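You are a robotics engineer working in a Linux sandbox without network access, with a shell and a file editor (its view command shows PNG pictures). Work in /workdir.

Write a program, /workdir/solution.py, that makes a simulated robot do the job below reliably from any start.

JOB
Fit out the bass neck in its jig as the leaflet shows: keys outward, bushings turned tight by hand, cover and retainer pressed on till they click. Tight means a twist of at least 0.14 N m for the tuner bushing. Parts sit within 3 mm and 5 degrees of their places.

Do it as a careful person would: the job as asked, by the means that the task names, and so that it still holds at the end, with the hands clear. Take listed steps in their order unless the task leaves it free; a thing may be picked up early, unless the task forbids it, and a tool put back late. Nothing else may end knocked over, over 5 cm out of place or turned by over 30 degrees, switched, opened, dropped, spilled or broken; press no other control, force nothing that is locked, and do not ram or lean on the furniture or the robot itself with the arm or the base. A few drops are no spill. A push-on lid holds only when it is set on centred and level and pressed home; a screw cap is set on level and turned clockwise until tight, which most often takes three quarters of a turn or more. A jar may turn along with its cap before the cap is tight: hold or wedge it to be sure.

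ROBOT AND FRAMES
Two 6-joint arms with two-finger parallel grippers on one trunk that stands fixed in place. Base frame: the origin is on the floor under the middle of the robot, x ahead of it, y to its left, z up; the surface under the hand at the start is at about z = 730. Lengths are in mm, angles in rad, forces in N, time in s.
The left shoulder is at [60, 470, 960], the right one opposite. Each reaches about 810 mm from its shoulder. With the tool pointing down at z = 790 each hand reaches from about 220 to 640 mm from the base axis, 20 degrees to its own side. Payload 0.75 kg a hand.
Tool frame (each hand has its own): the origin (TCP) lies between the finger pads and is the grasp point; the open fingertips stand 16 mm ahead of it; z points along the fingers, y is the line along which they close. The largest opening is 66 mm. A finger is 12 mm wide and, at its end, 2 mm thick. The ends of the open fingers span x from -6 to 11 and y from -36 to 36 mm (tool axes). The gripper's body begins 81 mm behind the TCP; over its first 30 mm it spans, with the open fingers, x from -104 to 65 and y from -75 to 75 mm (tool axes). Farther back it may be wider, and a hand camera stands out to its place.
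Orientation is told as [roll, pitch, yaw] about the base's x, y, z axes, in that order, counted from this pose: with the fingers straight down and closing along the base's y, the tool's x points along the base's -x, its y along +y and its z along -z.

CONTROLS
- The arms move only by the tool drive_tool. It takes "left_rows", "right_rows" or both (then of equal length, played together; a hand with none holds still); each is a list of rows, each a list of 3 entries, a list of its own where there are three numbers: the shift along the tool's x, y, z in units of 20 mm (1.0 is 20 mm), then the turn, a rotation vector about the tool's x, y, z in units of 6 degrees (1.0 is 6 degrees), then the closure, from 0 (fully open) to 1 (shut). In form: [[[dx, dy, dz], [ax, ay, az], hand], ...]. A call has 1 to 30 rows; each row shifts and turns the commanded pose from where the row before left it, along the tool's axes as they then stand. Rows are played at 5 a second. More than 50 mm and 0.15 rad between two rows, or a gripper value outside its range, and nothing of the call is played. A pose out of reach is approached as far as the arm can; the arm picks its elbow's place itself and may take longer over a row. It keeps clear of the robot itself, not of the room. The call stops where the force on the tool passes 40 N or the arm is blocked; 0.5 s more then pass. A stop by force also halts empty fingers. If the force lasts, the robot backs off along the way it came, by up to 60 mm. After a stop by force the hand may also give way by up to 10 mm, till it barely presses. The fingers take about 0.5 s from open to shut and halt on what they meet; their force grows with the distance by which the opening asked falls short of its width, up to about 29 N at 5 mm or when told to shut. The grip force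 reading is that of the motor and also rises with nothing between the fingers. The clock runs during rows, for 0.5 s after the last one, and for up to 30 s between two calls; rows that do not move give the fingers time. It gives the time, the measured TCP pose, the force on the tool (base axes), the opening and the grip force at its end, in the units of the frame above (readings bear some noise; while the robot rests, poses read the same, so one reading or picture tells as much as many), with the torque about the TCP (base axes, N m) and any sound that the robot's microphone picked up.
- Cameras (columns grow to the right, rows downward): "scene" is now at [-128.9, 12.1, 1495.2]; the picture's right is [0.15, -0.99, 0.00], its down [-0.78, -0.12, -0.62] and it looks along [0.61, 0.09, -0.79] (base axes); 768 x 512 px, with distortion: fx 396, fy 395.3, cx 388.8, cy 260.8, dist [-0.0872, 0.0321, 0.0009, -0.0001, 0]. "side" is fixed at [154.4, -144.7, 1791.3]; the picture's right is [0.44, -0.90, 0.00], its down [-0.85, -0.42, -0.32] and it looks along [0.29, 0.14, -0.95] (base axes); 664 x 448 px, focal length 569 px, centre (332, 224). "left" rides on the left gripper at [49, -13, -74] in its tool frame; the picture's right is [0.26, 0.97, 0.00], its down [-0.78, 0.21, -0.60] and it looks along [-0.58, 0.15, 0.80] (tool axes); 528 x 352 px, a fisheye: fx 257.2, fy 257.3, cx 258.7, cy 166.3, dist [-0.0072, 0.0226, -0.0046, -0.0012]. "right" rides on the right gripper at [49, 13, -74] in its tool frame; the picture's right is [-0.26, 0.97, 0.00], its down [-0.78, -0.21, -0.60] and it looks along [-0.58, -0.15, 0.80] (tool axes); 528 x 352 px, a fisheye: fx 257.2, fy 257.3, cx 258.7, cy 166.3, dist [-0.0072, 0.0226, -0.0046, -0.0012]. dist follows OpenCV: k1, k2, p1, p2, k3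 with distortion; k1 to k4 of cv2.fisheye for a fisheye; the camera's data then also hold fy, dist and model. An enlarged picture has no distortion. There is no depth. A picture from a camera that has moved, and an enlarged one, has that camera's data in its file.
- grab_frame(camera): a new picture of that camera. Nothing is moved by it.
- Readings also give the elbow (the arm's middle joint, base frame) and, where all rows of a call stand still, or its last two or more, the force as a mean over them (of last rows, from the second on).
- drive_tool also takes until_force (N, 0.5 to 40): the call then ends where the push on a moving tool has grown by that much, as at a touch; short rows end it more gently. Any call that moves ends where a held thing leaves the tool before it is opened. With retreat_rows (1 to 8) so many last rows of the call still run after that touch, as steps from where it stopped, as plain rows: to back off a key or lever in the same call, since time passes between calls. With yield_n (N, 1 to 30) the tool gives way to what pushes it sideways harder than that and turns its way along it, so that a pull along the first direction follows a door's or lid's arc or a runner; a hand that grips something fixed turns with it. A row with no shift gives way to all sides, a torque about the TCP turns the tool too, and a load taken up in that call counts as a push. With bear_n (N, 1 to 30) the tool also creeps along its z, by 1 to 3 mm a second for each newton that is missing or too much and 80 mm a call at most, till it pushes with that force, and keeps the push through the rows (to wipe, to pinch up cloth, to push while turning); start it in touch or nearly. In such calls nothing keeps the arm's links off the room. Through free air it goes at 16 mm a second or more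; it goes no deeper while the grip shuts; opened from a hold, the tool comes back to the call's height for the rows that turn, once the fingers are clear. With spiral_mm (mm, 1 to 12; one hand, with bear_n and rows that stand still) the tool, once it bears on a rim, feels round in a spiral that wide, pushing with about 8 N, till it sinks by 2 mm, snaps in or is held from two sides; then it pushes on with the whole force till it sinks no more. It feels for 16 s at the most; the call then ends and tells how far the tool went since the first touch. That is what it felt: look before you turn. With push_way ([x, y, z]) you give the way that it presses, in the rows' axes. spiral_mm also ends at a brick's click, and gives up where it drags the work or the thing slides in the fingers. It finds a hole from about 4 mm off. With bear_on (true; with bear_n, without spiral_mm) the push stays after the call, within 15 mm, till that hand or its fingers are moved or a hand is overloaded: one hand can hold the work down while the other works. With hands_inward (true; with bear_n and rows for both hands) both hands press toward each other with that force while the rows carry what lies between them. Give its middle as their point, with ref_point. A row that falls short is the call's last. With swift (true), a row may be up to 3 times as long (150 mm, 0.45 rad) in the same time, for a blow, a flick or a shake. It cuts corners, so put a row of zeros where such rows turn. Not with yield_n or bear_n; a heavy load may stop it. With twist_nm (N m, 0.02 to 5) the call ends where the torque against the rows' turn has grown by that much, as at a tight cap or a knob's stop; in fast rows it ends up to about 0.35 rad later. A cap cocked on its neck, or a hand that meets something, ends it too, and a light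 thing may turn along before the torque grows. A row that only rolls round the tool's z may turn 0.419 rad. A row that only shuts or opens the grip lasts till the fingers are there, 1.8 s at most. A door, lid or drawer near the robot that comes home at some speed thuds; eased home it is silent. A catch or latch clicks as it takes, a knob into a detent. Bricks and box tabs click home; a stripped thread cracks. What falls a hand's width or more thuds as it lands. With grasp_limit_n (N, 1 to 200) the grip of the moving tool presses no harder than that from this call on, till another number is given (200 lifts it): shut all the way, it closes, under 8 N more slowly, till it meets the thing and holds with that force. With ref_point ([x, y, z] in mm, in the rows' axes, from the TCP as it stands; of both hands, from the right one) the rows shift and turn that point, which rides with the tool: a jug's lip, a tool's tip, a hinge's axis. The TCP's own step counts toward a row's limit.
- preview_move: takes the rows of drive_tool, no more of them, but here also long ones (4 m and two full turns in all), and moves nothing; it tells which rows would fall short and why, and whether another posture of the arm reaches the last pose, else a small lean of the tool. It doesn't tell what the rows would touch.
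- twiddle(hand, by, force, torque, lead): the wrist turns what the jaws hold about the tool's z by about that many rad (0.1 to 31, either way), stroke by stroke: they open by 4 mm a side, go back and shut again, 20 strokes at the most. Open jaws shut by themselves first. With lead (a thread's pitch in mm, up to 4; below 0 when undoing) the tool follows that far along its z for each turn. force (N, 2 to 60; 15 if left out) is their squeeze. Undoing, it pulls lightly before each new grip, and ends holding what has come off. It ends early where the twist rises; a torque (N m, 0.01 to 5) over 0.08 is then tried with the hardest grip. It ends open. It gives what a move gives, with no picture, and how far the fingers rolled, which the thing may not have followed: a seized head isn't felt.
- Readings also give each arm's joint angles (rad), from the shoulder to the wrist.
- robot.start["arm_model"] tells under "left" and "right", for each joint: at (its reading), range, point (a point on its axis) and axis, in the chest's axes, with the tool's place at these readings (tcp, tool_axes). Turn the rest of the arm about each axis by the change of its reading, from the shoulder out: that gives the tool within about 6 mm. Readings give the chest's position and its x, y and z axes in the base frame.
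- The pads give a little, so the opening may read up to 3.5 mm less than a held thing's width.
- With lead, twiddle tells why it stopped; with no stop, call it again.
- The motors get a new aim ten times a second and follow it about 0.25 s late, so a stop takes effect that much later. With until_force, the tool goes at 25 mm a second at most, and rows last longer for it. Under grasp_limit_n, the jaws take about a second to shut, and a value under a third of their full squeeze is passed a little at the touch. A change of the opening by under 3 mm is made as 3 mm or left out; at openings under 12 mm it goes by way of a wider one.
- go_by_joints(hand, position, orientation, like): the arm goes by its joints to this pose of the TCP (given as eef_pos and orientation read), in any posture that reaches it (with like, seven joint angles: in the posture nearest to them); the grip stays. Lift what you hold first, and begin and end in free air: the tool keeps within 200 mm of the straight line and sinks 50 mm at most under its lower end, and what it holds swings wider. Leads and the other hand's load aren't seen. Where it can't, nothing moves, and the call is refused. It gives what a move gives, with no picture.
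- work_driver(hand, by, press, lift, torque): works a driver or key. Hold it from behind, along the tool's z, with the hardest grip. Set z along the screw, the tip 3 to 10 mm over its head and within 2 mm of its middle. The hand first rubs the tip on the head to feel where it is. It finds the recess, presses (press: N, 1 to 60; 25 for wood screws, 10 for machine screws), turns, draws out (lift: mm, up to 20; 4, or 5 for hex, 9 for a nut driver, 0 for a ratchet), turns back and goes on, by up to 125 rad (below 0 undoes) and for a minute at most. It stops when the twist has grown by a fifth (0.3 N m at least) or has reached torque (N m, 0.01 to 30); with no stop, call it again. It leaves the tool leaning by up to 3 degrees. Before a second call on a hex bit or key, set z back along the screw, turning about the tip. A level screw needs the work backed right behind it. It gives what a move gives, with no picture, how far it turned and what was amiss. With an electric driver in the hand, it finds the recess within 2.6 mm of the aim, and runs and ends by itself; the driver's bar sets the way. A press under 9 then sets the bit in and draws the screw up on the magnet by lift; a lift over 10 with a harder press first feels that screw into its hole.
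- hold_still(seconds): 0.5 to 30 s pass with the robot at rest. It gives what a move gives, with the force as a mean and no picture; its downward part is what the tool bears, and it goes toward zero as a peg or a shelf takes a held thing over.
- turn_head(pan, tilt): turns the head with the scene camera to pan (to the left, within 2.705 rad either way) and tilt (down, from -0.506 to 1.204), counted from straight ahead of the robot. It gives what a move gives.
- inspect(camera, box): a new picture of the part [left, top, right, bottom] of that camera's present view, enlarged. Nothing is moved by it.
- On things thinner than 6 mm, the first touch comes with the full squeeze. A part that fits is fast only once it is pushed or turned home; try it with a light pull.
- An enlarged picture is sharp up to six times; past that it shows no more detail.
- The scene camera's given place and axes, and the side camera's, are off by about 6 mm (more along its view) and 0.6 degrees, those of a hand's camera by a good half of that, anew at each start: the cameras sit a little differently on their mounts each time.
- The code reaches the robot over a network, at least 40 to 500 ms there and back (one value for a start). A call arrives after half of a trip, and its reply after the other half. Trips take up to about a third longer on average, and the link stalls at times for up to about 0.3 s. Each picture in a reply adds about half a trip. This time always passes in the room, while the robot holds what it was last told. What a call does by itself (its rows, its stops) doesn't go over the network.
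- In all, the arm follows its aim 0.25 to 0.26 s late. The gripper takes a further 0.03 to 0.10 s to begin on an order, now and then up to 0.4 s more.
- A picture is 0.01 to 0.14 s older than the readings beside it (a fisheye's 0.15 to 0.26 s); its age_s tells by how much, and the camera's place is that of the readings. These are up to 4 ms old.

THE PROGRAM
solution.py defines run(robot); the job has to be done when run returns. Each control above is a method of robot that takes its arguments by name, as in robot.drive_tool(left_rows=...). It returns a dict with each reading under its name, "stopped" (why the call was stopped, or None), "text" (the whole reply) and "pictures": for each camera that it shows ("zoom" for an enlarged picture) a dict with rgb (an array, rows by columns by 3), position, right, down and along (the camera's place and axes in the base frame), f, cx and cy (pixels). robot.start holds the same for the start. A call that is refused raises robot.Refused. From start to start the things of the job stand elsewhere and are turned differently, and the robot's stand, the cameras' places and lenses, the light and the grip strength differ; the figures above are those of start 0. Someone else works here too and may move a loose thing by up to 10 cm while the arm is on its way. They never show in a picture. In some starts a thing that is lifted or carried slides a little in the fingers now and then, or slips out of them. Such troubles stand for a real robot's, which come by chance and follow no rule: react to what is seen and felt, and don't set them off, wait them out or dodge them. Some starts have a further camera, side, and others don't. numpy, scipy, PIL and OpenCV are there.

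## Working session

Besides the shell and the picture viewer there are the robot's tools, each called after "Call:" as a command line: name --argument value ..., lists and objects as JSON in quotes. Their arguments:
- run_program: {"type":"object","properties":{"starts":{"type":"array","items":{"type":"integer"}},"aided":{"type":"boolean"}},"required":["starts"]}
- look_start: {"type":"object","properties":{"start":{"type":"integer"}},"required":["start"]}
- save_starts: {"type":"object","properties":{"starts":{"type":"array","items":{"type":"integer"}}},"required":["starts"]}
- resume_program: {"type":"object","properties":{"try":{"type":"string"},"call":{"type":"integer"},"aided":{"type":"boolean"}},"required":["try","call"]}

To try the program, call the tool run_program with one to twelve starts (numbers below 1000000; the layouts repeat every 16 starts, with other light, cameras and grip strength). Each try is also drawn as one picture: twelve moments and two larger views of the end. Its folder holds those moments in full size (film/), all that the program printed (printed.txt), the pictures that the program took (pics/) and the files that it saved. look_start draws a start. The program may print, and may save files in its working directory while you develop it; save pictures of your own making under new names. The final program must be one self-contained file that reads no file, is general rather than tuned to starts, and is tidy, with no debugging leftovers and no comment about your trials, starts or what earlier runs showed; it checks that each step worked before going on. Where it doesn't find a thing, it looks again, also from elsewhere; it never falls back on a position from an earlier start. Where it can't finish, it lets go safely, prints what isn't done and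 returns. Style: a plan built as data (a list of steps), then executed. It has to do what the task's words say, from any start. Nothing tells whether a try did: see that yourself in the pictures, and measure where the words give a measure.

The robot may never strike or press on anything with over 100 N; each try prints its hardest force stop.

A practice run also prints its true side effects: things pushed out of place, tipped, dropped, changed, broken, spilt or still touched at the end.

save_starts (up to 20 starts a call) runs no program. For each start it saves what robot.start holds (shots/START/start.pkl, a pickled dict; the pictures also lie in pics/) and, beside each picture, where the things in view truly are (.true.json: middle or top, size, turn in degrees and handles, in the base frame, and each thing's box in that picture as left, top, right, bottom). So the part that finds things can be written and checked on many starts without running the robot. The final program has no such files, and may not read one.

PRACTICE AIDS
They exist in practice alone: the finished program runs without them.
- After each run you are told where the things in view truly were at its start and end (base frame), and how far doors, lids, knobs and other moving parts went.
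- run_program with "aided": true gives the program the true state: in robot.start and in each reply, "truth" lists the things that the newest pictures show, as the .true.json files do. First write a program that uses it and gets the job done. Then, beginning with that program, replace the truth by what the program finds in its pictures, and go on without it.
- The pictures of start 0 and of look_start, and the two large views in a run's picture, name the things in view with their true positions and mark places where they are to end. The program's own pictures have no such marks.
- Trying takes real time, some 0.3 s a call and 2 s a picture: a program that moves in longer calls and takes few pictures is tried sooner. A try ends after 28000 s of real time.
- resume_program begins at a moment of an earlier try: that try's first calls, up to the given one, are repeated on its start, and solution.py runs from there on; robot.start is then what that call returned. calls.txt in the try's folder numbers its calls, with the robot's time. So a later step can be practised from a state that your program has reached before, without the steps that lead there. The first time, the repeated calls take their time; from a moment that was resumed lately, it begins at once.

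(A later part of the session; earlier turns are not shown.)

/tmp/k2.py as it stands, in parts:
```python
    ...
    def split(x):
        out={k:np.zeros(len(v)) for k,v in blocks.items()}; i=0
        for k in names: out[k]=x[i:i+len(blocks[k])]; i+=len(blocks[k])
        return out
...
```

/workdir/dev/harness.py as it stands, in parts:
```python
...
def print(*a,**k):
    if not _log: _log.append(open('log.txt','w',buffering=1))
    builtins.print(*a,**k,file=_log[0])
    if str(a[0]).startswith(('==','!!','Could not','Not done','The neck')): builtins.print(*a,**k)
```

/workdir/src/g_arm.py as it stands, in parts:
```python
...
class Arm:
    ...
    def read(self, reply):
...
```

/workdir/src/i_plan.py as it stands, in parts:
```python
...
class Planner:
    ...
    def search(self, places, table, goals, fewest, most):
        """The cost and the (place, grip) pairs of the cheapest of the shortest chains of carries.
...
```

Call:
run_program --starts '[208,210,211,212,214,215,216,218,219,220,221,222]'

```text
start 208: the program ran to its end; ended at 1262 s after 615 calls; force stops 0; side effects: none; picture: runs/052_start208/film.png
truly, at the start (base frame, mm): bass neck middle [394.0, 95.0, 753.0], turned -90.0 degrees; bass tuner middle [655.0, 357.0, 766.0], turned 12.0 degrees; tuner washer middle [466.0, 325.0, 749.0], turned -90.0 degrees; bass tuner middle [715.0, 378.0, 766.0], turned 179.0 degrees; tuner washer middle [466.0, 269.0, 749.0], turned -90.0 degrees; bass tuner middle [640.0, 266.0, 766.0], turned -90.0 degrees; tuner washer middle [466.0, 213.0, 749.0], turned -90.0 degrees; bass tuner middle [640.0, 204.0, 766.0], turned -90.0 degrees; tuner washer middle [466.0, 157.0, 749.0], turned -90.0 degrees; bass tuner middle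 [734.0, 161.0, 766.0], turned -28.0 degrees; tuner washer middle [466.0, 101.0, 749.0], turned -90.0 degrees; bone nut middle [413.0, -348.0, 744.0], turned -146.0 degrees; tuner bushing middle [484.0, -267.0, 748.0], turned 60.0 degrees; tuner bushing middle [523.0, -368.0, 748.0], turned -17.0 degrees; tuner bushing middle [578.0, -268.0, 748.0], turned 41.0 degrees; tuner bushing middle [605.0, -406.0, 738.0], turned -160.0 degrees
truly, at the end (base frame, mm): bass neck middle [540.0, 96.0, 780.0], turned -90.0 degrees; bass tuner middle [496.0, -189.0, 778.0], turned 91.0 degrees; tuner washer middle [492.0, -25.0, 741.0], turned -15.0 degrees; bass tuner middle [496.0, -136.0, 778.0], turned 90.0 degrees; tuner washer middle [565.0, -208.0, 783.0], turned 148.0 degrees; bass tuner middle [585.0, -164.0, 778.0], turned -90.0 degrees; tuner washer middle [565.0, -156.0, 783.0], turned -179.0 degrees; bass tuner middle [585.0, -112.0, 777.0], turned -91.0 degrees; tuner washer middle [519.0, -142.0, 783.0], turned -148.0 degrees; bass tuner middle [585.0, -216.0, 778.0], turned -90.0 degrees; tuner washer middle [518.0, -195.0, 783.0], turned -149.0 degrees; bone nut middle [413.0, -348.0, 744.0], turned -146.0 degrees; tuner bushing middle [484.0, -267.0, 748.0], turned 60.0 degrees; tuner bushing middle [523.0, -368.0, 748.0], turned -17.0 degrees; tuner bushing middle [506.0, -309.0, 748.0], turned -171.0 degrees; tuner bushing middle [605.0, -406.0, 738.0], turned -160.0 degrees
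Could not put washer 4 on its post: the washer is not in the fingers as it should be.
!!   at call 492
Could not put washer 5 on its post: stopped in row 8 (right hand): the held thing left the tool; the commanded pose is now the measured one.
!!   at call 552
Could not put washer 5 on its post: the fingers did not close on the washer.
!!   at call 596
Could not put washer 5 on its post: the fingers did not close on the washer.
!!   at call 609
!! gave up at step 12 call 613
== done 9:413 10:455 11:520 t 1262.1 cpu 323

start 210: the program ran to its end; ended at 2660 s after 1030 calls; force stops 0; side effects: none; picture: runs/052_start210/film.png
truly, at the start (base frame, mm): bass neck middle [294.0, -5.0, 753.0], turned -90.0 degrees; bass tuner middle [555.0, 316.0, 766.0], turned 117.0 degrees; tuner washer middle [366.0, 225.0, 749.0], turned -90.0 degrees; bass tuner middle [540.0, 228.0, 766.0], turned -90.0 degrees; tuner washer middle [366.0, 169.0, 749.0], turned -90.0 degrees; bass tuner middle [540.0, 166.0, 766.0], turned -90.0 degrees; tuner washer middle [366.0, 113.0, 749.0], turned -90.0 degrees; bass tuner middle [612.0, 147.0, 766.0], turned 3.0 degrees; tuner washer middle [366.0, 57.0, 749.0], turned -90.0 degrees; bass tuner middle [550.0, 71.0, 766.0], turned -91.0 degrees; tuner washer middle [366.0, 1.0, 749.0], turned -90.0 degrees; bone nut middle [386.0, -421.0, 744.0], turned -161.0 degrees; tuner bushing middle [349.0, -410.0, 748.0], turned 87.0 degrees; tuner bushing middle [379.0, -485.0, 748.0], turned 176.0 degrees; tuner bushing middle [423.0, -400.0, 748.0], turned 93.0 degrees; tuner bushing middle [479.0, -460.0, 748.0], turned 45.0 degrees
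truly, at the end (base frame, mm): bass neck middle [440.0, -5.0, 780.0], turned -90.0 degrees; bass tuner middle [396.0, -235.0, 778.0], turned 88.0 degrees; tuner washer middle [417.0, -295.0, 783.0], turned 138.0 degrees; bass tuner middle [395.0, -287.0, 778.0], turned 88.0 degrees; tuner washer middle [417.0, -243.0, 783.0], turned 159.0 degrees; bass tuner middle [485.0, -213.0, 778.0], turned -92.0 degrees; tuner washer middle [463.0, -309.0, 783.0], turned 164.0 degrees; bass tuner middle [485.0, -265.0, 778.0], turned -92.0 degrees; tuner washer middle [463.0, -205.0, 783.0], turned -148.0 degrees; bass tuner middle [485.0, -316.0, 778.0], turned -90.0 degrees; tuner washer middle [463.0, -257.0, 783.0], turned -152.0 degrees; bone nut middle [439.0, -127.0, 793.0], turned 90.0 degrees; tuner bushing middle [417.0, -295.0, 782.0], turned 35.0 degrees; tuner bushing middle [463.0, -205.0, 782.0], turned 164.0 degrees; tuner bushing middle [417.0, -243.0, 782.0], turned 30.0 degrees; tuner bushing middle [463.0, -257.0, 782.0], turned 35.0 degrees
Could not press the cover on: the cover does not go in.
!!   at call 877
Could not press the cover on: the cover does not go in.
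!!   at call 945
== done 19:989 20:1022 21:1028 t 2659.7 cpu 445

start 211: the program ran to its end; ended at 2688 s after 1062 calls; force stops 0; side effects: none; picture: runs/052_start211/film.png
truly, at the start (base frame, mm): bass neck middle [294.0, 145.0, 753.0], turned -90.0 degrees; bass tuner middle [530.0, 496.0, 768.0], turned 172.0 degrees; tuner washer middle [366.0, 375.0, 749.0], turned -90.0 degrees; bass tuner middle [540.0, 378.0, 766.0], turned -90.0 degrees; tuner washer middle [366.0, 319.0, 749.0], turned -90.0 degrees; bass tuner middle [615.0, 473.0, 766.0], turned 24.0 degrees; tuner washer middle [366.0, 263.0, 749.0], turned -90.0 degrees; bass tuner middle [540.0, 254.0, 766.0], turned -90.0 degrees; tuner washer middle [366.0, 207.0, 749.0], turned -90.0 degrees; bass tuner middle [620.0, 291.0, 766.0], turned 9.0 degrees; tuner washer middle [366.0, 151.0, 749.0], turned -90.0 degrees; bone nut middle [376.0, -229.0, 744.0], turned -114.0 degrees; tuner bushing middle [364.0, -181.0, 748.0], turned -142.0 degrees; tuner bushing middle [434.0, -342.0, 748.0], turned -132.0 degrees; tuner bushing middle [453.0, -273.0, 748.0], turned -109.0 degrees; tuner bushing middle [481.0, -330.0, 748.0], turned 78.0 degrees
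truly, at the end (base frame, mm): bass neck middle [440.0, 145.0, 780.0], turned -90.0 degrees; bass tuner middle [395.0, -86.0, 778.0], turned 87.0 degrees; tuner washer middle [416.0, -145.0, 783.0], turned -49.0 degrees; bass tuner middle [484.0, -63.0, 778.0], turned -91.0 degrees; tuner washer middle [463.0, -159.0, 783.0], turned -38.0 degrees; bass tuner middle [395.0, -138.0, 778.0], turned 87.0 degrees; tuner washer middle [463.0, -107.0, 783.0], turned 164.0 degrees; bass tuner middle [484.0, -115.0, 778.0], turned -91.0 degrees; tuner washer middle [463.0, -56.0, 783.0], turned 145.0 degrees; bass tuner middle [484.0, -167.0, 778.0], turned -91.0 degrees; tuner washer middle [417.0, -93.0, 783.0], turned -173.0 degrees; bone nut middle [439.0, 22.0, 793.0], turned -90.0 degrees; tuner bushing middle [416.0, -146.0, 782.0], turned 150.0 degrees; tuner bushing middle [463.0, -55.0, 782.0], turned 66.0 degrees; tuner bushing middle [463.0, -159.0, 782.0], turned -139.0 degrees; tuner bushing middle [463.0, -107.0, 782.0], turned 52.0 degrees
Could not set tuner 1 in its pocket, key outward: the tuner does not sit right.
!!   at call 110
Could not set tuner 4 in its pocket, key outward: a tuner is not where it was seen.
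!!   at call 188
Could not put washer 5 on its post: the fingers did not close on the washer.
!!   at call 480
Could not set the nut in its slot: the nut does not go in.
!!   at call 920
== done 19:1018 20:1054 21:1060 t 2687.8 cpu 490

start 212: the program ran to its end; ended at 1316 s after 612 calls; force stops 0; side effects: none; picture: runs/052_start212/film.png
truly, at the start (base frame, mm): bass neck middle [444.0, 95.0, 753.0], turned -90.0 degrees; bass tuner middle [690.0, 390.0, 766.0], turned -90.0 degrees; tuner washer middle [516.0, 325.0, 749.0], turned -90.0 degrees; bass tuner middle [690.0, 328.0, 766.0], turned -90.0 degrees; tuner washer middle [516.0, 269.0, 749.0], turned -90.0 degrees; bass tuner middle [690.0, 266.0, 766.0], turned -90.0 degrees; tuner washer middle [516.0, 213.0, 749.0], turned -90.0 degrees; bass tuner middle [708.0, 141.0, 766.0], turned 133.0 degrees; tuner washer middle [516.0, 157.0, 749.0], turned -90.0 degrees; bass tuner middle [775.0, 313.0, 766.0], turned -152.0 degrees; tuner washer middle [516.0, 101.0, 749.0], turned -90.0 degrees; bone nut middle [412.0, -385.0, 744.0], turned 50.0 degrees; tuner bushing middle [552.0, -262.0, 748.0], turned 85.0 degrees; tuner bushing middle [575.0, -360.0, 748.0], turned 145.0 degrees; tuner bushing middle [597.0, -297.0, 748.0], turned -90.0 degrees; tuner bushing middle [639.0, -313.0, 748.0], turned 105.0 degrees
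truly, at the end (base frame, mm): bass neck middle [591.0, 95.0, 780.0], turned -90.0 degrees; bass tuner middle [635.0, -112.0, 778.0], turned -91.0 degrees; tuner washer middle [614.0, -209.0, 783.0], turned -113.0 degrees; bass tuner middle [635.0, -216.0, 778.0], turned -90.0 degrees; tuner washer middle [445.0, 32.0, 741.0], turned -122.0 degrees; bass tuner middle [635.0, -164.0, 778.0], turned -90.0 degrees; tuner washer middle [614.0, -156.0, 783.0], turned -179.0 degrees; bass tuner middle [546.0, -136.0, 778.0], turned 90.0 degrees; tuner washer middle [569.0, -142.0, 783.0], turned 176.0 degrees; bass tuner middle [546.0, -188.0, 778.0], turned 90.0 degrees; tuner washer middle [567.0, -195.0, 783.0], turned -165.0 degrees; bone nut middle [412.0, -385.0, 744.0], turned 50.0 degrees; tuner bushing middle [552.0, -262.0, 748.0], turned 85.0 degrees; tuner bushing middle [575.0, -360.0, 748.0], turned 145.0 degrees; tuner bushing middle [596.0, -297.0, 748.0], turned -90.0 degrees; tuner bushing middle [639.0, -313.0, 748.0], turned 105.0 degrees
Could not set tuner 2 in its pocket, key outward: the fingers do not get round the tuner.
!!   at call 133
Could not put washer 3 on its post: the fingers did not close on the washer.
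!!   at call 469
Could not put washer 5 on its post: the fingers did not close on the washer.
!!   at call 571
Could not put washer 5 on its post: the fingers did not close on the washer.
!!   at call 588
Could not put washer 5 on its post: the fingers did not close on the washer.
!!   at call 604
!! gave up at step 12 call 610
== done 9:435 10:498 11:540 t 1316.3 cpu 316

start 214: the program ran to its end; ended at 2618 s after 929 calls; force stops 0; side effects: none; picture: runs/052_start214/film.png
truly, at the start (base frame, mm): bass neck middle [344.0, 145.0, 753.0], turned -90.0 degrees; bass tuner middle [662.0, 459.0, 766.0], turned -70.0 degrees; tuner washer middle [416.0, 375.0, 749.0], turned -90.0 degrees; bass tuner middle [590.0, 378.0, 766.0], turned -90.0 degrees; tuner washer middle [416.0, 319.0, 749.0], turned -90.0 degrees; bass tuner middle [690.0, 297.0, 766.0], turned -140.0 degrees; tuner washer middle [416.0, 263.0, 749.0], turned -90.0 degrees; bass tuner middle [590.0, 254.0, 766.0], turned -90.0 degrees; tuner washer middle [416.0, 207.0, 749.0], turned -90.0 degrees; bass tuner middle [590.0, 192.0, 766.0], turned -90.0 degrees; tuner washer middle [416.0, 151.0, 749.0], turned -90.0 degrees; bone nut middle [582.0, -143.0, 744.0], turned 19.0 degrees; tuner bushing middle [409.0, -247.0, 748.0], turned -90.0 degrees; tuner bushing middle [458.0, -341.0, 748.0], turned 127.0 degrees; tuner bushing middle [497.0, -247.0, 748.0], turned -90.0 degrees; tuner bushing middle [520.0, -351.0, 738.0], turned 88.0 degrees
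truly, at the end (base frame, mm): bass neck middle [490.0, 145.0, 780.0], turned -90.0 degrees; bass tuner middle [445.0, -86.0, 778.0], turned 87.0 degrees; tuner washer middle [466.0, -146.0, 783.0], turned 97.0 degrees; bass tuner middle [534.0, -63.0, 778.0], turned -92.0 degrees; tuner washer middle [513.0, -159.0, 783.0], turned -150.0 degrees; bass tuner middle [445.0, -138.0, 778.0], turned 88.0 degrees; tuner washer middle [512.0, -107.0, 783.0], turned 108.0 degrees; bass tuner middle [534.0, -167.0, 778.0], turned -92.0 degrees; tuner washer middle [466.0, -94.0, 783.0], turned 158.0 degrees; bass tuner middle [534.0, -115.0, 778.0], turned -92.0 degrees; tuner washer middle [512.0, -56.0, 783.0], turned -145.0 degrees; bone nut middle [475.0, -232.0, 742.0], turned 91.0 degrees; tuner bushing middle [466.0, -146.0, 782.0], turned -134.0 degrees; tuner bushing middle [513.0, -107.0, 782.0], turned 29.0 degrees; tuner bushing middle [466.0, -94.0, 782.0], turned -153.0 degrees; tuner bushing middle [513.0, -55.0, 782.0], turned 128.0 degrees
Could not put washer 4 on its post: the washer is not in the fingers as it should be.
!!   at call 443
Could not put washer 4 on its post: the fingers did not close on the washer.
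!!   at call 457
Could not set the nut in its slot: a nut is not where it was seen.
!!   at call 906
Could not set the nut in its slot: no way is seen to carry the nut.
!!   at call 919
Could not set the nut in its slot: no way is seen to carry the nut.
!!   at call 923
!! gave up at step 18 call 927
== done 15:718 16:798 17:903 t 2618.1 cpu 351

start 215: the program ran to its end; ended at 778 s after 328 calls; force stops 0; side effects: none; picture: runs/052_start215/film.png
truly, at the start (base frame, mm): bass neck middle [394.0, 45.0, 753.0], turned -90.0 degrees; bass tuner middle [634.0, 376.0, 766.0], turned 178.0 degrees; tuner washer middle [466.0, 275.0, 749.0], turned -90.0 degrees; bass tuner middle [640.0, 278.0, 766.0], turned -90.0 degrees; tuner washer middle [466.0, 219.0, 749.0], turned -90.0 degrees; bass tuner middle [640.0, 216.0, 766.0], turned -90.0 degrees; tuner washer middle [466.0, 163.0, 749.0], turned -90.0 degrees; bass tuner middle [740.0, 192.0, 766.0], turned -58.0 degrees; tuner washer middle [466.0, 107.0, 749.0], turned -90.0 degrees; bass tuner middle [640.0, 92.0, 766.0], turned -90.0 degrees; tuner washer middle [466.0, 51.0, 749.0], turned -90.0 degrees; bone nut middle [595.0, -348.0, 744.0], turned -36.0 degrees; tuner bushing middle [438.0, -354.0, 748.0], turned -123.0 degrees; tuner bushing middle [472.0, -453.0, 738.0], turned 162.0 degrees; tuner bushing middle [552.0, -366.0, 748.0], turned -104.0 degrees; tuner bushing middle [579.0, -496.0, 738.0], turned -15.0 degrees
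truly, at the end (base frame, mm): bass neck middle [394.0, 45.0, 753.0], turned -90.0 degrees; bass tuner middle [447.0, 7.0, 749.0], turned -53.0 degrees; tuner washer middle [466.0, 275.0, 749.0], turned -90.0 degrees; bass tuner middle [585.0, -266.0, 778.0], turned -91.0 degrees; tuner washer middle [466.0, 219.0, 749.0], turned -90.0 degrees; bass tuner middle [496.0, -239.0, 778.0], turned 90.0 degrees; tuner washer middle [466.0, 163.0, 749.0], turned -90.0 degrees; bass tuner middle [585.0, -213.0, 778.0], turned -89.0 degrees; tuner washer middle [466.0, 107.0, 749.0], turned -90.0 degrees; bass tuner middle [585.0, -162.0, 778.0], turned -90.0 degrees; tuner washer middle [466.0, 51.0, 749.0], turned -90.0 degrees; bone nut middle [595.0, -348.0, 744.0], turned -36.0 degrees; tuner bushing middle [438.0, -354.0, 748.0], turned -123.0 degrees; tuner bushing middle [472.0, -453.0, 738.0], turned 162.0 degrees; tuner bushing middle [552.0, -366.0, 748.0], turned -104.0 degrees; tuner bushing middle [579.0, -496.0, 738.0], turned -15.0 degrees
Could not set tuner 5 in its pocket, key outward: stopped in row 6 (right hand): the held thing left the tool; the commanded pose is now the measured one.
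!!   at call 279
Could not set tuner 5 in its pocket, key outward: no way is seen to carry the tuner.
!!   at call 318
Could not set tuner 5 in its pocket, key outward: no way is seen to carry the tuner.
!!   at call 322
!! gave up at step 6 call 326
== done 3:157 4:202 5:245 t 777.8 cpu 279

start 216: the program ran to its end; ended at 2402 s after 664 calls; force stops 0; side effects: none; picture: runs/052_start216/film.png
truly, at the start (base frame, mm): bass neck middle [344.0, 195.0, 753.0], turned -90.0 degrees; bass tuner middle [642.0, 551.0, 764.0], turned -123.0 degrees; tuner washer middle [416.0, 425.0, 749.0], turned -90.0 degrees; bass tuner middle [590.0, 428.0, 766.0], turned -90.0 degrees; tuner washer middle [416.0, 369.0, 749.0], turned -90.0 degrees; bass tuner middle [647.0, 375.0, 766.0], turned 88.0 degrees; tuner washer middle [416.0, 313.0, 749.0], turned -90.0 degrees; bass tuner middle [590.0, 304.0, 766.0], turned -90.0 degrees; tuner washer middle [416.0, 257.0, 749.0], turned -90.0 degrees; bass tuner middle [677.0, 234.0, 766.0], turned -79.0 degrees; tuner washer middle [416.0, 201.0, 749.0], turned -90.0 degrees; bone nut middle [354.0, -303.0, 734.0], turned 92.0 degrees; tuner bushing middle [404.0, -165.0, 748.0], turned -136.0 degrees; tuner bushing middle [418.0, -329.0, 738.0], turned 15.0 degrees; tuner bushing middle [478.0, -189.0, 748.0], turned 52.0 degrees; tuner bushing middle [514.0, -265.0, 748.0], turned 176.0 degrees
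truly, at the end (base frame, mm): bass neck middle [344.0, 195.0, 753.0], turned -90.0 degrees; bass tuner middle [642.0, 551.0, 764.0], turned -123.0 degrees; tuner washer middle [416.0, 425.0, 749.0], turned -90.0 degrees; bass tuner middle [535.0, -116.0, 778.0], turned -91.0 degrees; tuner washer middle [416.0, 369.0, 749.0], turned -90.0 degrees; bass tuner middle [446.0, -36.0, 778.0], turned 90.0 degrees; tuner washer middle [416.0, 313.0, 749.0], turned -90.0 degrees; bass tuner middle [535.0, -64.0, 778.0], turned -89.0 degrees; tuner washer middle [416.0, 257.0, 749.0], turned -90.0 degrees; bass tuner middle [535.0, -11.0, 778.0], turned -89.0 degrees; tuner washer middle [416.0, 201.0, 749.0], turned -90.0 degrees; bone nut middle [354.0, -303.0, 734.0], turned 92.0 degrees; tuner bushing middle [404.0, -165.0, 748.0], turned -136.0 degrees; tuner bushing middle [418.0, -329.0, 738.0], turned 15.0 degrees; tuner bushing middle [478.0, -189.0, 748.0], turned 52.0 degrees; tuner bushing middle [514.0, -265.0, 748.0], turned 176.0 degrees
Could not set tuner 5 in its pocket, key outward: no tuner is found.
!!   at call 352
Could not set tuner 5 in its pocket, key outward: no tuner is found.
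!!   at call 508
Could not set tuner 5 in its pocket, key outward: no tuner is found.
!!   at call 660
!! gave up at step 6 call 662
== done 3:106 4:128 5:198 t 2402.1 cpu 1465

start 218: the program ran to its end; ended at 2655 s after 1092 calls; force stops 0; side effects: none; picture: runs/052_start218/film.png
truly, at the start (base frame, mm): bass neck middle [294.0, 95.0, 753.0], turned -90.0 degrees; bass tuner middle [546.0, 362.0, 766.0], turned 173.0 degrees; tuner washer middle [366.0, 325.0, 749.0], turned -90.0 degrees; bass tuner middle [622.0, 368.0, 766.0], turned 3.0 degrees; tuner washer middle [366.0, 269.0, 749.0], turned -90.0 degrees; bass tuner middle [540.0, 266.0, 766.0], turned -90.0 degrees; tuner washer middle [366.0, 213.0, 749.0], turned -90.0 degrees; bass tuner middle [540.0, 204.0, 766.0], turned -90.0 degrees; tuner washer middle [366.0, 157.0, 749.0], turned -90.0 degrees; bass tuner middle [626.0, 178.0, 766.0], turned 173.0 degrees; tuner washer middle [366.0, 101.0, 749.0], turned -90.0 degrees; bone nut middle [366.0, -164.0, 744.0], turned 14.0 degrees; tuner bushing middle [385.0, -323.0, 748.0], turned -72.0 degrees; tuner bushing middle [415.0, -405.0, 738.0], turned 21.0 degrees; tuner bushing middle [445.0, -332.0, 748.0], turned -158.0 degrees; tuner bushing middle [485.0, -402.0, 738.0], turned -1.0 degrees
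truly, at the end (base frame, mm): bass neck middle [440.0, 96.0, 780.0], turned -90.0 degrees; bass tuner middle [396.0, -135.0, 778.0], turned 87.0 degrees; tuner washer middle [417.0, -143.0, 783.0], turned 167.0 degrees; bass tuner middle [485.0, -164.0, 778.0], turned -91.0 degrees; tuner washer middle [463.0, -105.0, 783.0], turned 130.0 degrees; bass tuner middle [484.0, -216.0, 778.0], turned -91.0 degrees; tuner washer middle [417.0, -195.0, 783.0], turned -103.0 degrees; bass tuner middle [485.0, -112.0, 778.0], turned -91.0 degrees; tuner washer middle [463.0, -156.0, 783.0], turned -146.0 degrees; bass tuner middle [396.0, -187.0, 778.0], turned 88.0 degrees; tuner washer middle [463.0, -209.0, 783.0], turned -175.0 degrees; bone nut middle [439.0, -27.0, 793.0], turned 90.0 degrees; tuner bushing middle [417.0, -195.0, 782.0], turned -147.0 degrees; tuner bushing middle [463.0, -157.0, 782.0], turned 54.0 degrees; tuner bushing middle [417.0, -143.0, 782.0], turned 178.0 degrees; tuner bushing middle [463.0, -105.0, 782.0], turned -17.0 degrees
Could not put washer 2 on its post: the washer is not in the fingers as it should be.
!!   at call 360
Could not press the cover on: the cover does not go in.
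!!   at call 891
Could not press the cover on: the cover does not go in.
!!   at call 984
== done 19:1050 20:1084 21:1090 t 2654.8 cpu 418

start 219: the program ran to its end; ended at 2318 s after 919 calls; force stops 0; side effects: none; picture: runs/052_start219/film.png
truly, at the start (base frame, mm): bass neck middle [294.0, 145.0, 753.0], turned -90.0 degrees; bass tuner middle [557.0, 470.0, 766.0], turned -3.0 degrees; tuner washer middle [366.0, 375.0, 749.0], turned -90.0 degrees; bass tuner middle [540.0, 378.0, 766.0], turned -90.0 degrees; tuner washer middle [366.0, 319.0, 749.0], turned -90.0 degrees; bass tuner middle [635.0, 376.0, 766.0], turned -38.0 degrees; tuner washer middle [366.0, 263.0, 749.0], turned -90.0 degrees; bass tuner middle [540.0, 254.0, 766.0], turned -90.0 degrees; tuner washer middle [366.0, 207.0, 749.0], turned -90.0 degrees; bass tuner middle [628.0, 269.0, 766.0], turned -66.0 degrees; tuner washer middle [366.0, 151.0, 749.0], turned -90.0 degrees; bone nut middle [236.0, -287.0, 744.0], turned -123.0 degrees; tuner bushing middle [335.0, -232.0, 748.0], turned 17.0 degrees; tuner bushing middle [403.0, -303.0, 748.0], turned -90.0 degrees; tuner bushing middle [447.0, -247.0, 748.0], turned -90.0 degrees; tuner bushing middle [500.0, -297.0, 748.0], turned -36.0 degrees
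truly, at the end (base frame, mm): bass neck middle [441.0, 145.0, 780.0], turned -90.0 degrees; bass tuner middle [396.0, -138.0, 778.0], turned 88.0 degrees; tuner washer middle [417.0, -93.0, 783.0], turned 131.0 degrees; bass tuner middle [396.0, -86.0, 778.0], turned 89.0 degrees; tuner washer middle [463.0, -107.0, 783.0], turned 130.0 degrees; bass tuner middle [485.0, -115.0, 778.0], turned -91.0 degrees; tuner washer middle [417.0, -145.0, 783.0], turned 136.0 degrees; bass tuner middle [485.0, -63.0, 778.0], turned -93.0 degrees; tuner washer middle [463.0, -160.0, 783.0], turned -161.0 degrees; bass tuner middle [484.0, -166.0, 778.0], turned -90.0 degrees; tuner washer middle [463.0, -55.0, 783.0], turned -164.0 degrees; bone nut middle [440.0, 22.0, 793.0], turned 90.0 degrees; tuner bushing middle [417.0, -145.0, 782.0], turned 64.0 degrees; tuner bushing middle [463.0, -159.0, 782.0], turned -137.0 degrees; tuner bushing middle [463.0, -107.0, 782.0], turned -130.0 degrees; tuner bushing middle [417.0, -93.0, 782.0], turned 10.0 degrees
Could not set the nut in its slot: the nut does not go in.
!!   at call 790
== done 19:859 20:911 21:917 t 2317.7 cpu 388

start 220: the program ran to its end; ended at 3042 s after 1096 calls; force stops 0; side effects: none; picture: runs/052_start220/film.png
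truly, at the start (base frame, mm): bass neck middle [444.0, 45.0, 753.0], turned -90.0 degrees; bass tuner middle [739.0, 383.0, 766.0], turned -2.0 degrees; tuner washer middle [516.0, 275.0, 749.0], turned -90.0 degrees; bass tuner middle [778.0, 257.0, 766.0], turned -18.0 degrees; tuner washer middle [516.0, 219.0, 749.0], turned -90.0 degrees; bass tuner middle [688.0, 261.0, 766.0], turned 157.0 degrees; tuner washer middle [516.0, 163.0, 749.0], turned -90.0 degrees; bass tuner middle [690.0, 154.0, 766.0], turned -90.0 degrees; tuner washer middle [516.0, 107.0, 749.0], turned -90.0 degrees; bass tuner middle [690.0, 92.0, 766.0], turned -90.0 degrees; tuner washer middle [516.0, 51.0, 749.0], turned -90.0 degrees; bone nut middle [421.0, -376.0, 744.0], turned 90.0 degrees; tuner bushing middle [475.0, -333.0, 748.0], turned 141.0 degrees; tuner bushing middle [581.0, -410.0, 748.0], turned -86.0 degrees; tuner bushing middle [597.0, -347.0, 748.0], turned -90.0 degrees; tuner bushing middle [641.0, -403.0, 748.0], turned -90.0 degrees
truly, at the end (base frame, mm): bass neck middle [590.0, 45.0, 780.0], turned -90.0 degrees; bass tuner middle [545.0, -185.0, 778.0], turned 87.0 degrees; tuner washer middle [613.0, -207.0, 783.0], turned 152.0 degrees; bass tuner middle [634.0, -163.0, 778.0], turned -91.0 degrees; tuner washer middle [613.0, -155.0, 783.0], turned -152.0 degrees; bass tuner middle [545.0, -238.0, 778.0], turned 88.0 degrees; tuner washer middle [567.0, -193.0, 783.0], turned 179.0 degrees; bass tuner middle [634.0, -215.0, 778.0], turned -91.0 degrees; tuner washer middle [613.0, -260.0, 783.0], turned -117.0 degrees; bass tuner middle [634.0, -267.0, 778.0], turned -91.0 degrees; tuner washer middle [567.0, -246.0, 783.0], turned -77.0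 degrees; bone nut middle [591.0, -78.0, 793.0], turned -90.0 degrees; tuner bushing middle [566.0, -193.0, 782.0], turned 29.0 degrees; tuner bushing middle [613.0, -259.0, 782.0], turned -149.0 degrees; tuner bushing middle [613.0, -155.0, 782.0], turned -52.0 degrees; tuner bushing middle [613.0, -207.0, 782.0], turned -149.0 degrees
Could not press the retainer on: stopped in row 6 (right hand): the held thing left the tool; the commanded pose is now the measured one.
!!   at call 1049
== done 19:1034 20:1088 21:1094 t 3041.6 cpu 416

start 221: the program ran to its end; ended at 838 s after 363 calls; force stops 0; side effects: none; picture: runs/052_start221/film.png
truly, at the start (base frame, mm): bass neck middle [344.0, 145.0, 753.0], turned -90.0 degrees; bass tuner middle [690.0, 411.0, 766.0], turned -48.0 degrees; tuner washer middle [416.0, 375.0, 749.0], turned -90.0 degrees; bass tuner middle [590.0, 378.0, 766.0], turned -90.0 degrees; tuner washer middle [416.0, 319.0, 749.0], turned -90.0 degrees; bass tuner middle [651.0, 521.0, 759.0], turned 17.0 degrees; tuner washer middle [416.0, 263.0, 749.0], turned -90.0 degrees; bass tuner middle [644.0, 296.0, 766.0], turned -157.0 degrees; tuner washer middle [416.0, 207.0, 749.0], turned -90.0 degrees; bass tuner middle [605.0, 205.0, 766.0], turned -13.0 degrees; tuner washer middle [416.0, 151.0, 749.0], turned -90.0 degrees; bone nut middle [288.0, -266.0, 744.0], turned -7.0 degrees; tuner bushing middle [430.0, -229.0, 748.0], turned 116.0 degrees; tuner bushing middle [453.0, -303.0, 748.0], turned -90.0 degrees; tuner bushing middle [502.0, -228.0, 748.0], turned -10.0 degrees; tuner bushing middle [517.0, -286.0, 748.0], turned -118.0 degrees
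truly, at the end (base frame, mm): bass neck middle [344.0, 145.0, 753.0], turned -90.0 degrees; bass tuner middle [535.0, -165.0, 778.0], turned -90.0 degrees; tuner washer middle [416.0, 375.0, 749.0], turned -90.0 degrees; bass tuner middle [535.0, -114.0, 778.0], turned -90.0 degrees; tuner washer middle [416.0, 319.0, 749.0], turned -90.0 degrees; bass tuner middle [651.0, 521.0, 759.0], turned 17.0 degrees; tuner washer middle [416.0, 263.0, 749.0], turned -90.0 degrees; bass tuner middle [597.0, 187.0, 752.0], turned -9.0 degrees; tuner washer middle [416.0, 207.0, 749.0], turned -90.0 degrees; bass tuner middle [535.0, -61.0, 778.0], turned -90.0 degrees; tuner washer middle [416.0, 151.0, 749.0], turned -90.0 degrees; bone nut middle [288.0, -266.0, 744.0], turned -7.0 degrees; tuner bushing middle [430.0, -229.0, 748.0], turned 116.0 degrees; tuner bushing middle [453.0, -303.0, 748.0], turned -90.0 degrees; tuner bushing middle [502.0, -228.0, 748.0], turned -10.0 degrees; tuner bushing middle [517.0, -286.0, 748.0], turned -118.0 degrees
Could not set tuner 1 in its pocket, key outward: stopped in row 13 (left hand): the held thing left the tool; the commanded pose is now the measured one.
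!!   at call 80
Could not set tuner 3 in its pocket, key outward: stopped in row 9 (left hand): the held thing left the tool; the commanded pose is now the measured one.
!!   at call 193
Could not set tuner 4 in its pocket, key outward: no way is seen to carry the tuner.
!!   at call 349
Could not set tuner 4 in its pocket, key outward: no way is seen to carry the tuner.
!!   at call 353
Could not set tuner 4 in its pocket, key outward: no way is seen to carry the tuner.
!!   at call 357
!! gave up at step 5 call 361
== done 2:138 3:178 4:279 t 837.7 cpu 326

start 222: the program ran to its end; ended at 2269 s after 877 calls; force stops 0; side effects: none; picture: runs/052_start222/film.png
truly, at the start (base frame, mm): bass neck middle [344.0, 195.0, 753.0], turned -90.0 degrees; bass tuner middle [590.0, 490.0, 766.0], turned -90.0 degrees; tuner washer middle [416.0, 425.0, 749.0], turned -90.0 degrees; bass tuner middle [590.0, 428.0, 766.0], turned -90.0 degrees; tuner washer middle [416.0, 369.0, 749.0], turned -90.0 degrees; bass tuner middle [679.0, 437.0, 766.0], turned -130.0 degrees; tuner washer middle [416.0, 313.0, 749.0], turned -90.0 degrees; bass tuner middle [675.0, 343.0, 766.0], turned -57.0 degrees; tuner washer middle [416.0, 257.0, 749.0], turned -90.0 degrees; bass tuner middle [590.0, 242.0, 766.0], turned -90.0 degrees; tuner washer middle [416.0, 201.0, 749.0], turned -90.0 degrees; bone nut middle [271.0, -191.0, 734.0], turned 169.0 degrees; tuner bushing middle [388.0, -209.0, 748.0], turned -43.0 degrees; tuner bushing middle [446.0, -291.0, 748.0], turned -173.0 degrees; tuner bushing middle [497.0, -197.0, 748.0], turned -90.0 degrees; tuner bushing middle [543.0, -304.0, 738.0], turned -105.0 degrees
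truly, at the end (base frame, mm): bass neck middle [490.0, 195.0, 780.0], turned -90.0 degrees; bass tuner middle [445.0, -88.0, 778.0], turned 87.0 degrees; tuner washer middle [512.0, -109.0, 783.0], turned 87.0 degrees; bass tuner middle [445.0, -36.0, 778.0], turned 87.0 degrees; tuner washer middle [466.0, -96.0, 783.0], turned 134.0 degrees; bass tuner middle [534.0, -13.0, 778.0], turned -91.0 degrees; tuner washer middle [513.0, -58.0, 783.0], turned 157.0 degrees; bass tuner middle [534.0, -65.0, 778.0], turned -90.0 degrees; tuner washer middle [513.0, -5.0, 783.0], turned 160.0 degrees; bass tuner middle [534.0, -116.0, 778.0], turned -90.0 degrees; tuner washer middle [467.0, -43.0, 783.0], turned 155.0 degrees; bone nut middle [271.0, -191.0, 734.0], turned 169.0 degrees; tuner bushing middle [466.0, -96.0, 782.0], turned -86.0 degrees; tuner bushing middle [513.0, -5.0, 782.0], turned -108.0 degrees; tuner bushing middle [466.0, -44.0, 782.0], turned -112.0 degrees; tuner bushing middle [513.0, -58.0, 782.0], turned -171.0 degrees
Could not set the nut in its slot: the fingers do not get round the nut.
!!   at call 831
Could not set the nut in its slot: the fingers do not get round the nut.
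!!   at call 851
Could not set the nut in its slot: the fingers do not get round the nut.
!!   at call 873
!! gave up at step 18 call 875
== done 15:581 16:675 17:804 t 2269.0 cpu 314
```

```bash
cd /workdir
dev/lg 052_start208 484 520 | cut -c1-200 | head -34; echo ....; dev/lg 052_start208 584 610 | cut -c1-200 | head -44
```

```text
[484] look r kit:0.91/162 washer:0.83/610
[486] settle 2x [0.85 -0.22 0.5]
[487] look r kit:0.89/165 washer:0.81/622
[488] push [-0.11 0.79 2.99] F [0.1 2.6 1.5] w 41.3 Mz 0.02
[489] push [-0.06 1.1 2.25] F [0.58 3.37 9.06] w 41.0 Mz -0.09
[490] grip 0 -> 20.0 32.7
[491] move [0.18 0.34 0.78] F [-1.2 -2.4 -0.4]
[492] look r washer:0.40/496!
Could not put washer 4 on its post: the washer is not in the fingers as it should be.
!! at call 492
[494] move [-0.15 0.29 -0.28] F [0.5 0.2 -0.4]
[495] grip 32 -> 32.1 0.1
[498] look r kit:0.89/263
[498] examine washer [-0. -59. -0.] -> [('washer', ([-0.7, -59. , 0.4]), 'up', ([0.01, 0.02, 1.]), 0)] ['washer:0.79/414'] calls 2 cpu 0.5
#### step 11 put washer 4 on its post call 498 t 1036.7
[498] t=1036.7 plan washer right final=True from [-1. -59. 0.] to [169. -252. 42.] tilt 26 25 st [527, 502] w=21.5 d=0.8 poor=False cpu 0.1
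[500] look r washer:0.83/603
[503] settle 3x [-1.08 -0.44 0.05]
[504] look r washer:0.84/608
[505] push [-1.01 -0.07 1.85] F [-1.5 -1.8 2.3] w 42.1 Mz 0.03
[506] grip 0 -> 20.0 32.6
[507] move [1.51 0.89 2.03] F [0.7 -0.2 -0.4]
[508] look r washer:0.83/544
[510] look r neck:0.87/673 tuner:0.69/426 washer:0.71/536
[513] settle 3x [-0.14 -0.31 -0.14]
[514] look r neck:0.90/640 tuner:0.74/193 washer:0.82/536
[515] move [-1.61 -0.18 -0.19] F [-4.3 -2.7 -1.1]
[516] push [-1.44 -0.47 -3.73] F [-1.4 -1.5 -0.5] w 20.0 Mz 0.02
[517] move [0.49 0.52 -0.08] F [1.7 1.3 1.]
[518] grip 29 -> 29.2 0.1
[519] move [-2.76 -0.66 0.09] F [-3.3 -1.9 -0.7]
[520] look r neck:0.88/499 tuner:0.73/392 washer:0.74/489
#### step 12 put washer 5 on its post call 520 t 1075.8
....
[587] t=1179.0 survey cpu 16 neck [145.13 0.39 26.77 | -0.1 0.3 0.1]
tuner
washer 142*@(94,-124,-0)
bushing 166*@(128,-463,-0) 153*@(89,-362,-0) 107*@(210,-501,-10) 97*@(239,-339,-0) 50*@(113,-405,0)
nut 175*@(18,-443,-0)
cover 50*@(-9,-499,0) 16@(110,-288,16) 14@(-19,-448,-0)
retainer 46*@(109,79,0) 32@(67,-492,0)
[589] look r kit:0.98/313 neck:0.80/724
[589] examine washer [94. -124. -0.] -> [('washer', ([93.5, -125. , 1.2]), 'up', ([0.04, 0.03, 1.]), 1)] ['washer:0.72/409'] calls 2 cpu 0.9
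[589] t=1202.9 plan washer right final=True from [93. -125. 1.] to [169. -200. 42.] tilt 27 25 st [543, 533] w=21.5 d=0.8 poor=False cpu 0.4
[591] look r kit:0.96/265 neck:0.78/380 washer:0.66/623
[593] settle 2x [0.25 -0.48 -0.27]
[594] look r kit:0.84/130 washer:0.64/631
[595] push [0.58 0.04 1.89] F [-0.1 0.1 7.7] w 42.1 Mz 0.11
[596] grip 0 -> 0.0 26.1
Could not put washer 5 on its post: the fingers did not close on the washer.
!! at call 596
[597] grip 12 -> 11.9 0.0
[600] look r kit:0.98/306 neck:0.79/699
[600] examine washer [94. -125. 0.] -> [('washer', ([96. , -118.4, 1.1]), 'up', ([0.03, 0.03, 1.]), 0)] ['washer:0.74/382'] calls 2 cpu 1.0
#### step 12 put washer 5 on its post call 600 t 1224.9
[600] t=1224.9 plan washer right final=True from [96. -118. 1.] to [169. -200. 42.] tilt -37 -35 st [530, 521] w=21.5 d=0.8 poor=False cpu 0.5
[602] look r kit:0.81/215 neck:0.80/340 washer:0.64/599
[605] settle 3x [0.81 -0.48 -0.31]
[606] look r kit:0.97/214 neck:0.80/252 washer:0.62/680
[607] push [-0.1 -0.65 2.64] F [-4.1 -3.3 6.6] w 42.4 Mz 0.06
[608] push [-0.1 -0.41 2.37] F [-3.34 -2.39 10.63] w 42.7 Mz 0.09
[609] grip 0 -> 0.0 17.5
Could not put washer 5 on its post: the fingers did not close on the washer.
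!! at call 609
[610] grip 12 -> 12.2 0.8
```

```bash
cd /workdir; python - <<'E'
import re,glob
for f in sorted(glob.glob('runs/052_*/log.txt')):
    L=open(f).read().split('\n'); cur=None
    for i,l in enumerate(L):
        m=re.search(r'plan washer (\w+) final=(\w+) from (\[.*?\]).*tilt (\S+) (\S+) st (\[.*?\]) w=\S+ d=(\S+)',l)
        if m: cur=m
        elif ' plan ' in l: cur=None
        if cur and 'grip 0 ->' in l:
            push=[x for x in L[i-3:i] if 'push' in x][-1]; nxt=[x for x in L[i+1:i+4] if 'look' in x or 'Could' in x][0]
            w=float(l.split('->')[1].split()[0]); bad='Could' in nxt or '!' in nxt
            if bad or cur[7]=='0.8' or w<19.3: print(f[9:17],l.split(']')[0][3:],cur[1][0],re.sub(r'\s+',' ',cur[3]),'tilt',cur[4],cur[6],'d',cur[7],re.sub(r'\s+',' ',push.split('push')[1].split(' w ')[0]),'w',w,re.sub(r'.*washer:','',nxt)[:60])
            cur=None
E
```

```text
start208 398 r [ 0. -60. 0.] tilt 20 [534, 503] d 0.8  [ 0.43 -0.29 2.18] F [-0.71 -1.64 7.86] w 20.0 0.80/567
start208 441 r [ 1. -100. 0.] tilt 20 [501, 491] d 0.8  [-0.64 -0.94 2.16] F [-0.64 -2.06 13.74] w 20.2 0.86/549 d[0.29 0.76 0.48 | 0.6 -0.4 0.1]
start208 490 r [ 1. -60. 0.] tilt 25 [526, 502] d 0.8  [-0.06 1.1 2.25] F [0.58 3.37 9.06] w 20.0 0.40/496!
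start208 506 r [ -1. -59. 0.] tilt 26 [527, 502] d 0.8  [-1.01 -0.07 1.85] F [-1.5 -1.8 2.3] w 20.0 0.83/544
start208 549 r [ 1. -61. 0.] tilt -25 [515, 534] d 0.8  [-0.25 -0.88 2.34] F [-2.06 -3.76 9.85] w 20.0 0.77/569
start208 596 r [ 93. -125. 1.] tilt 27 [543, 533] d 0.8  [0.58 0.04 1.89] F [-0.1 0.1 7.7] w 0.0 Could not put washer 5 on its post: the fingers did not clos
start208 609 r [ 96. -118. 1.] tilt -37 [530, 521] d 0.8  [-0.1 -0.41 2.37] F [-3.34 -2.39 10.63] w 0.0 Could not put washer 5 on its post: the fingers did not clos
start210 398 r [ 72. 174. 8.] tilt 45 [567, 418] d 3.5  [-1.04 0.26 0.56] F [ 0.7 0.7 -0.7] w 20.4 0.83/429 d[0.23 0.27 0.76 | -0.0 -0.1 0.1]
start210 423 r [ 72. 118. 8.] tilt 35 [545, 403] d 3.5  [ 0.18 0.41 -0.48] F [-0.7 -2.2 -0.8] w 20.4 0.86/471
start210 467 r [ 0. 20. 0.] tilt 10 [510, 371] d 0.8  [-1.64 -2.98 1.89] F [-3.9 -6.8 7. ] w 20.7 0.81/604 d[0.80 0.85 1.14 | 1.1 -1.1 0.7]
start211 396 l [ 72. 118. 8.] tilt 40 [369, 570] d 3.5  [ 0.59 -0.21 -0.4 ] F [-0.1 -1.1 0.2] w 20.7 0.74/461 d[0.25 0.29 0.79 | -0.3 -0.6 0.7]
start211 436 r [ -0. -142. 0.] tilt 10 [495, 456] d 0.8  [-0.84 -1.27 1.18] F [-5.2 -8. 8.7] w 20.4 0.70/557
start211 480 r [ 1. -141. 0.] tilt 10 [501, 482] d 0.8  [-1.82 -2.59 1.45] F [-2.9 -6.1 1.3] w 0.0 Could not put washer 5 on its post: the fingers did not clos
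start211 498 r [ -0. -141. 0.] tilt 11 [498, 483] d 0.8  [-1.43 -1.54 -0.58] F [-0.1 -0.3 1.3] w 20.7 0.80/594 d[0.51 0.36 0.42 | 0.0 -0.5 0.7]
start212 421 r [ 1. -101. 0.] tilt 25 [516, 514] d 0.8  [-1.51 -1.31 1.67] F [-9. -9.5 10.4] w 20.3 0.76/588
start212 469 r [ 2. -61. 0.] tilt 25 [547, 521] d 0.8  [-1.9 -0.32 2.07] F [-3.3 -3.9 2.4] w 0.0 Could not put washer 3 on its post: the fingers did not clos
start212 484 r [ 11. -65. 0.] tilt 30 [541, 515] d 0.8  [-0.05 -1.42 1.52] F [ -8.4 -13.6 10.6] w 20.3 0.79/507 d[1.99 1.30 2.64 | 2.4 0.5 -3.4]
start212 526 r [ -0. -62. 0.] tilt -30 [531, 537] d 0.8  [-0.58 0.44 2.07] F [-1.37 -0.28 6.64] w 20.0 0.77/610 d[-0.14 -0.06 0.67 | 0.7 -0.4 0.1]
start212 571 r [ 2. -59. 0.] tilt -35 [523, 540] d 0.8  [-0.82 0.38 2.17] F [-0.4 0.53 8.93] w 0.0 Could not put washer 5 on its post: the fingers did not clos
start212 588 r [ -0. -60. 0.] tilt 34 [543, 541] d 0.8  [-1.22 -1.16 0.24] F [-3.2 -5.4 5.3] w 0.0 Could not put washer 5 on its post: the fingers did not clos
start212 604 r [ -1. -60. 0.] tilt 35 [524, 540] d 0.8  [-0.56 -0.17 1.88] F [-3.2 -4.4 2.2] w 0.0 Could not put washer 5 on its post: the fingers did not clos
start214 356 l [72. 62. 8.] tilt 40 [451, 569] d 3.5  [-0.19 0.23 1.27] F [-2.6 4. -0.9] w 20.8 0.79/415 d[-0.15 0.17 0.55 | 1.0 0.8 -1.3]
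start214 402 r [ 1. -141. 0.] tilt 15 [503, 482] d 0.8  [-1.89 -2.89 1.24] F [-4.3 -6.1 2.6] w 20.2 0.82/600 d[0.72 1.47 0.91 | 0.1 -0.5 0.6]
start214 441 r [ -1. -101. 0.] tilt 20 [519, 494] d 0.8  [-0.21 -1.58 1.01] F [-1.3 -4.5 12.8] w 20.5 0.40/561!
start214 457 r [ -1. -99. 0.] tilt 21 [524, 495] d 0.8  [-1.16 -1.62 1.15] F [-5. -9.1 8. ] w 0.0 Could not put washer 4 on its post: the fingers did not clos
start214 472 r [ -2. -96. 0.] tilt 21 [527, 495] d 0.8  [-2.02 -2.48 1.01] F [-4.8 -8.2 14.3] w 20.2 0.46/541 d[0.89 0.83 0.34 | -2.3 5.9 -2.2]
start214 515 r [ 1. -101. 0.] tilt -25 [509, 511] d 0.8  [0.16 0.5 1.89] F [-0.25 -0.3 6.89] w 20.2 0.80/628 d[-0.06 0.93 0.73 | 0.6 -0.6 1.3]
start218 331 r [72. 62. 9.] tilt 40 [570, 445] d 3.5  [-0.17 0.75 1.63] F [-0.7 -1.8 0. ] w 20.2 0.78/444 d[-0.14 -0.20 -0.53 | 0.7 0.5 -0.8]
start218 356 l [ 72. 118. 8.] tilt 45 [425, 561] d 3.5  [-0.21 0.62 0.06] F [-0.6 0.5 0. ] w 20.2 0.80/419 d[0.89 0.91 1.73 | 2.3 1.2 -2.1]
start218 377 r [ 174. -215. 42.] tilt -1 [536, 458] d 0.8  [-1.17 -1.96 1.25] F [-1. -0.9 8.4] w 20.4 0.76/569
start218 427 l [ 72. 174. 8.] tilt 45 [413, 561] d 3.5  [-0.65 0.96 -0.06] F [ 0.2 0.3 -0.5] w 20.4 0.84/419 d[0.36 0.91 1.73 | 1.0 1.0 -1.2]
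start219 325 l [ 72. 174. 9.] tilt 40 [359, 569] d 3.5  [-0.03 0.54 0.9 ] F [-0.3 1.2 1.3] w 20.4 0.82/439
start219 353 l [ 72. 118. 9.] tilt 45 [408, 563] d 3.5  [-1.29 -0.17 -1.82] F [ 2.2 -1.9 -1.3] w 20.0 0.80/406 d[0.23 0.72 1.17 | 1.0 2.7 -2.5]
start219 390 r [ 1. -141. 0.] tilt 10 [497, 479] d 0.8  [-1.09 -0.12 1.85] F [-1.3 -0.1 8.5] w 20.4 0.72/577 d[0.48 0.61 0.61 | 0.5 -1.0 2.1]
start220 400 r [ 1. -21. 0.] tilt 30 [531, 494] d 0.8  [0.12 0.18 2.04] F [1.69 2.56 8.26] w 20.0 0.74/535
start220 441 r [ 1. -20. 0.] tilt 30 [539, 501] d 0.8  [-0.54 -0.59 2.3 ] F [-4.31 -4.63 12.63] w 20.4 0.75/515 d[0.41 0.33 0.47 | -0.1 -0.5 0.5]
start220 485 r [ 0. -19. 0.] tilt -30 [533, 520] d 0.8  [-0.45 0.92 2.4 ] F [-2.79 -2.42 11.04] w 20.0 0.77/575 d[0.09 0.30 0.72 | 1.3 -0.2 -1.4]
start220 528 r [ -0. -21. 0.] tilt -30 [532, 548] d 0.8  [ 0.02 -0.67 2.36] F [-0.05 -0.69 7.46] w 20.0 0.78/581 d[-0.42 -0.85 0.53 | 0.7 -0.3 0.1]
start222 321 l [ 72. 118. 8.] tilt 40 [405, 566] d 3.5  [0.53 0.46 0.86] F [-2.3 2.8 0.3] w 20.5 0.80/440
start222 344 l [ 72. 174. 8.] tilt 40 [368, 568] d 3.5  [1.29 0.19 1.61] F [ 0.2 0. -0.4] w 20.5 0.83/441 d[0.26 0.75 1.26 | 0.5 -2.1 1.8]
start222 384 r [ 2. -181. 0.] tilt 20 [494, 527] d 0.8  [-0.75 -1.57 1.52] F [-4.5 -6.6 8.7] w 20.1 0.80/568 d[0.12 -0.13 0.99 | 1.8 0.8 -3.8]
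```

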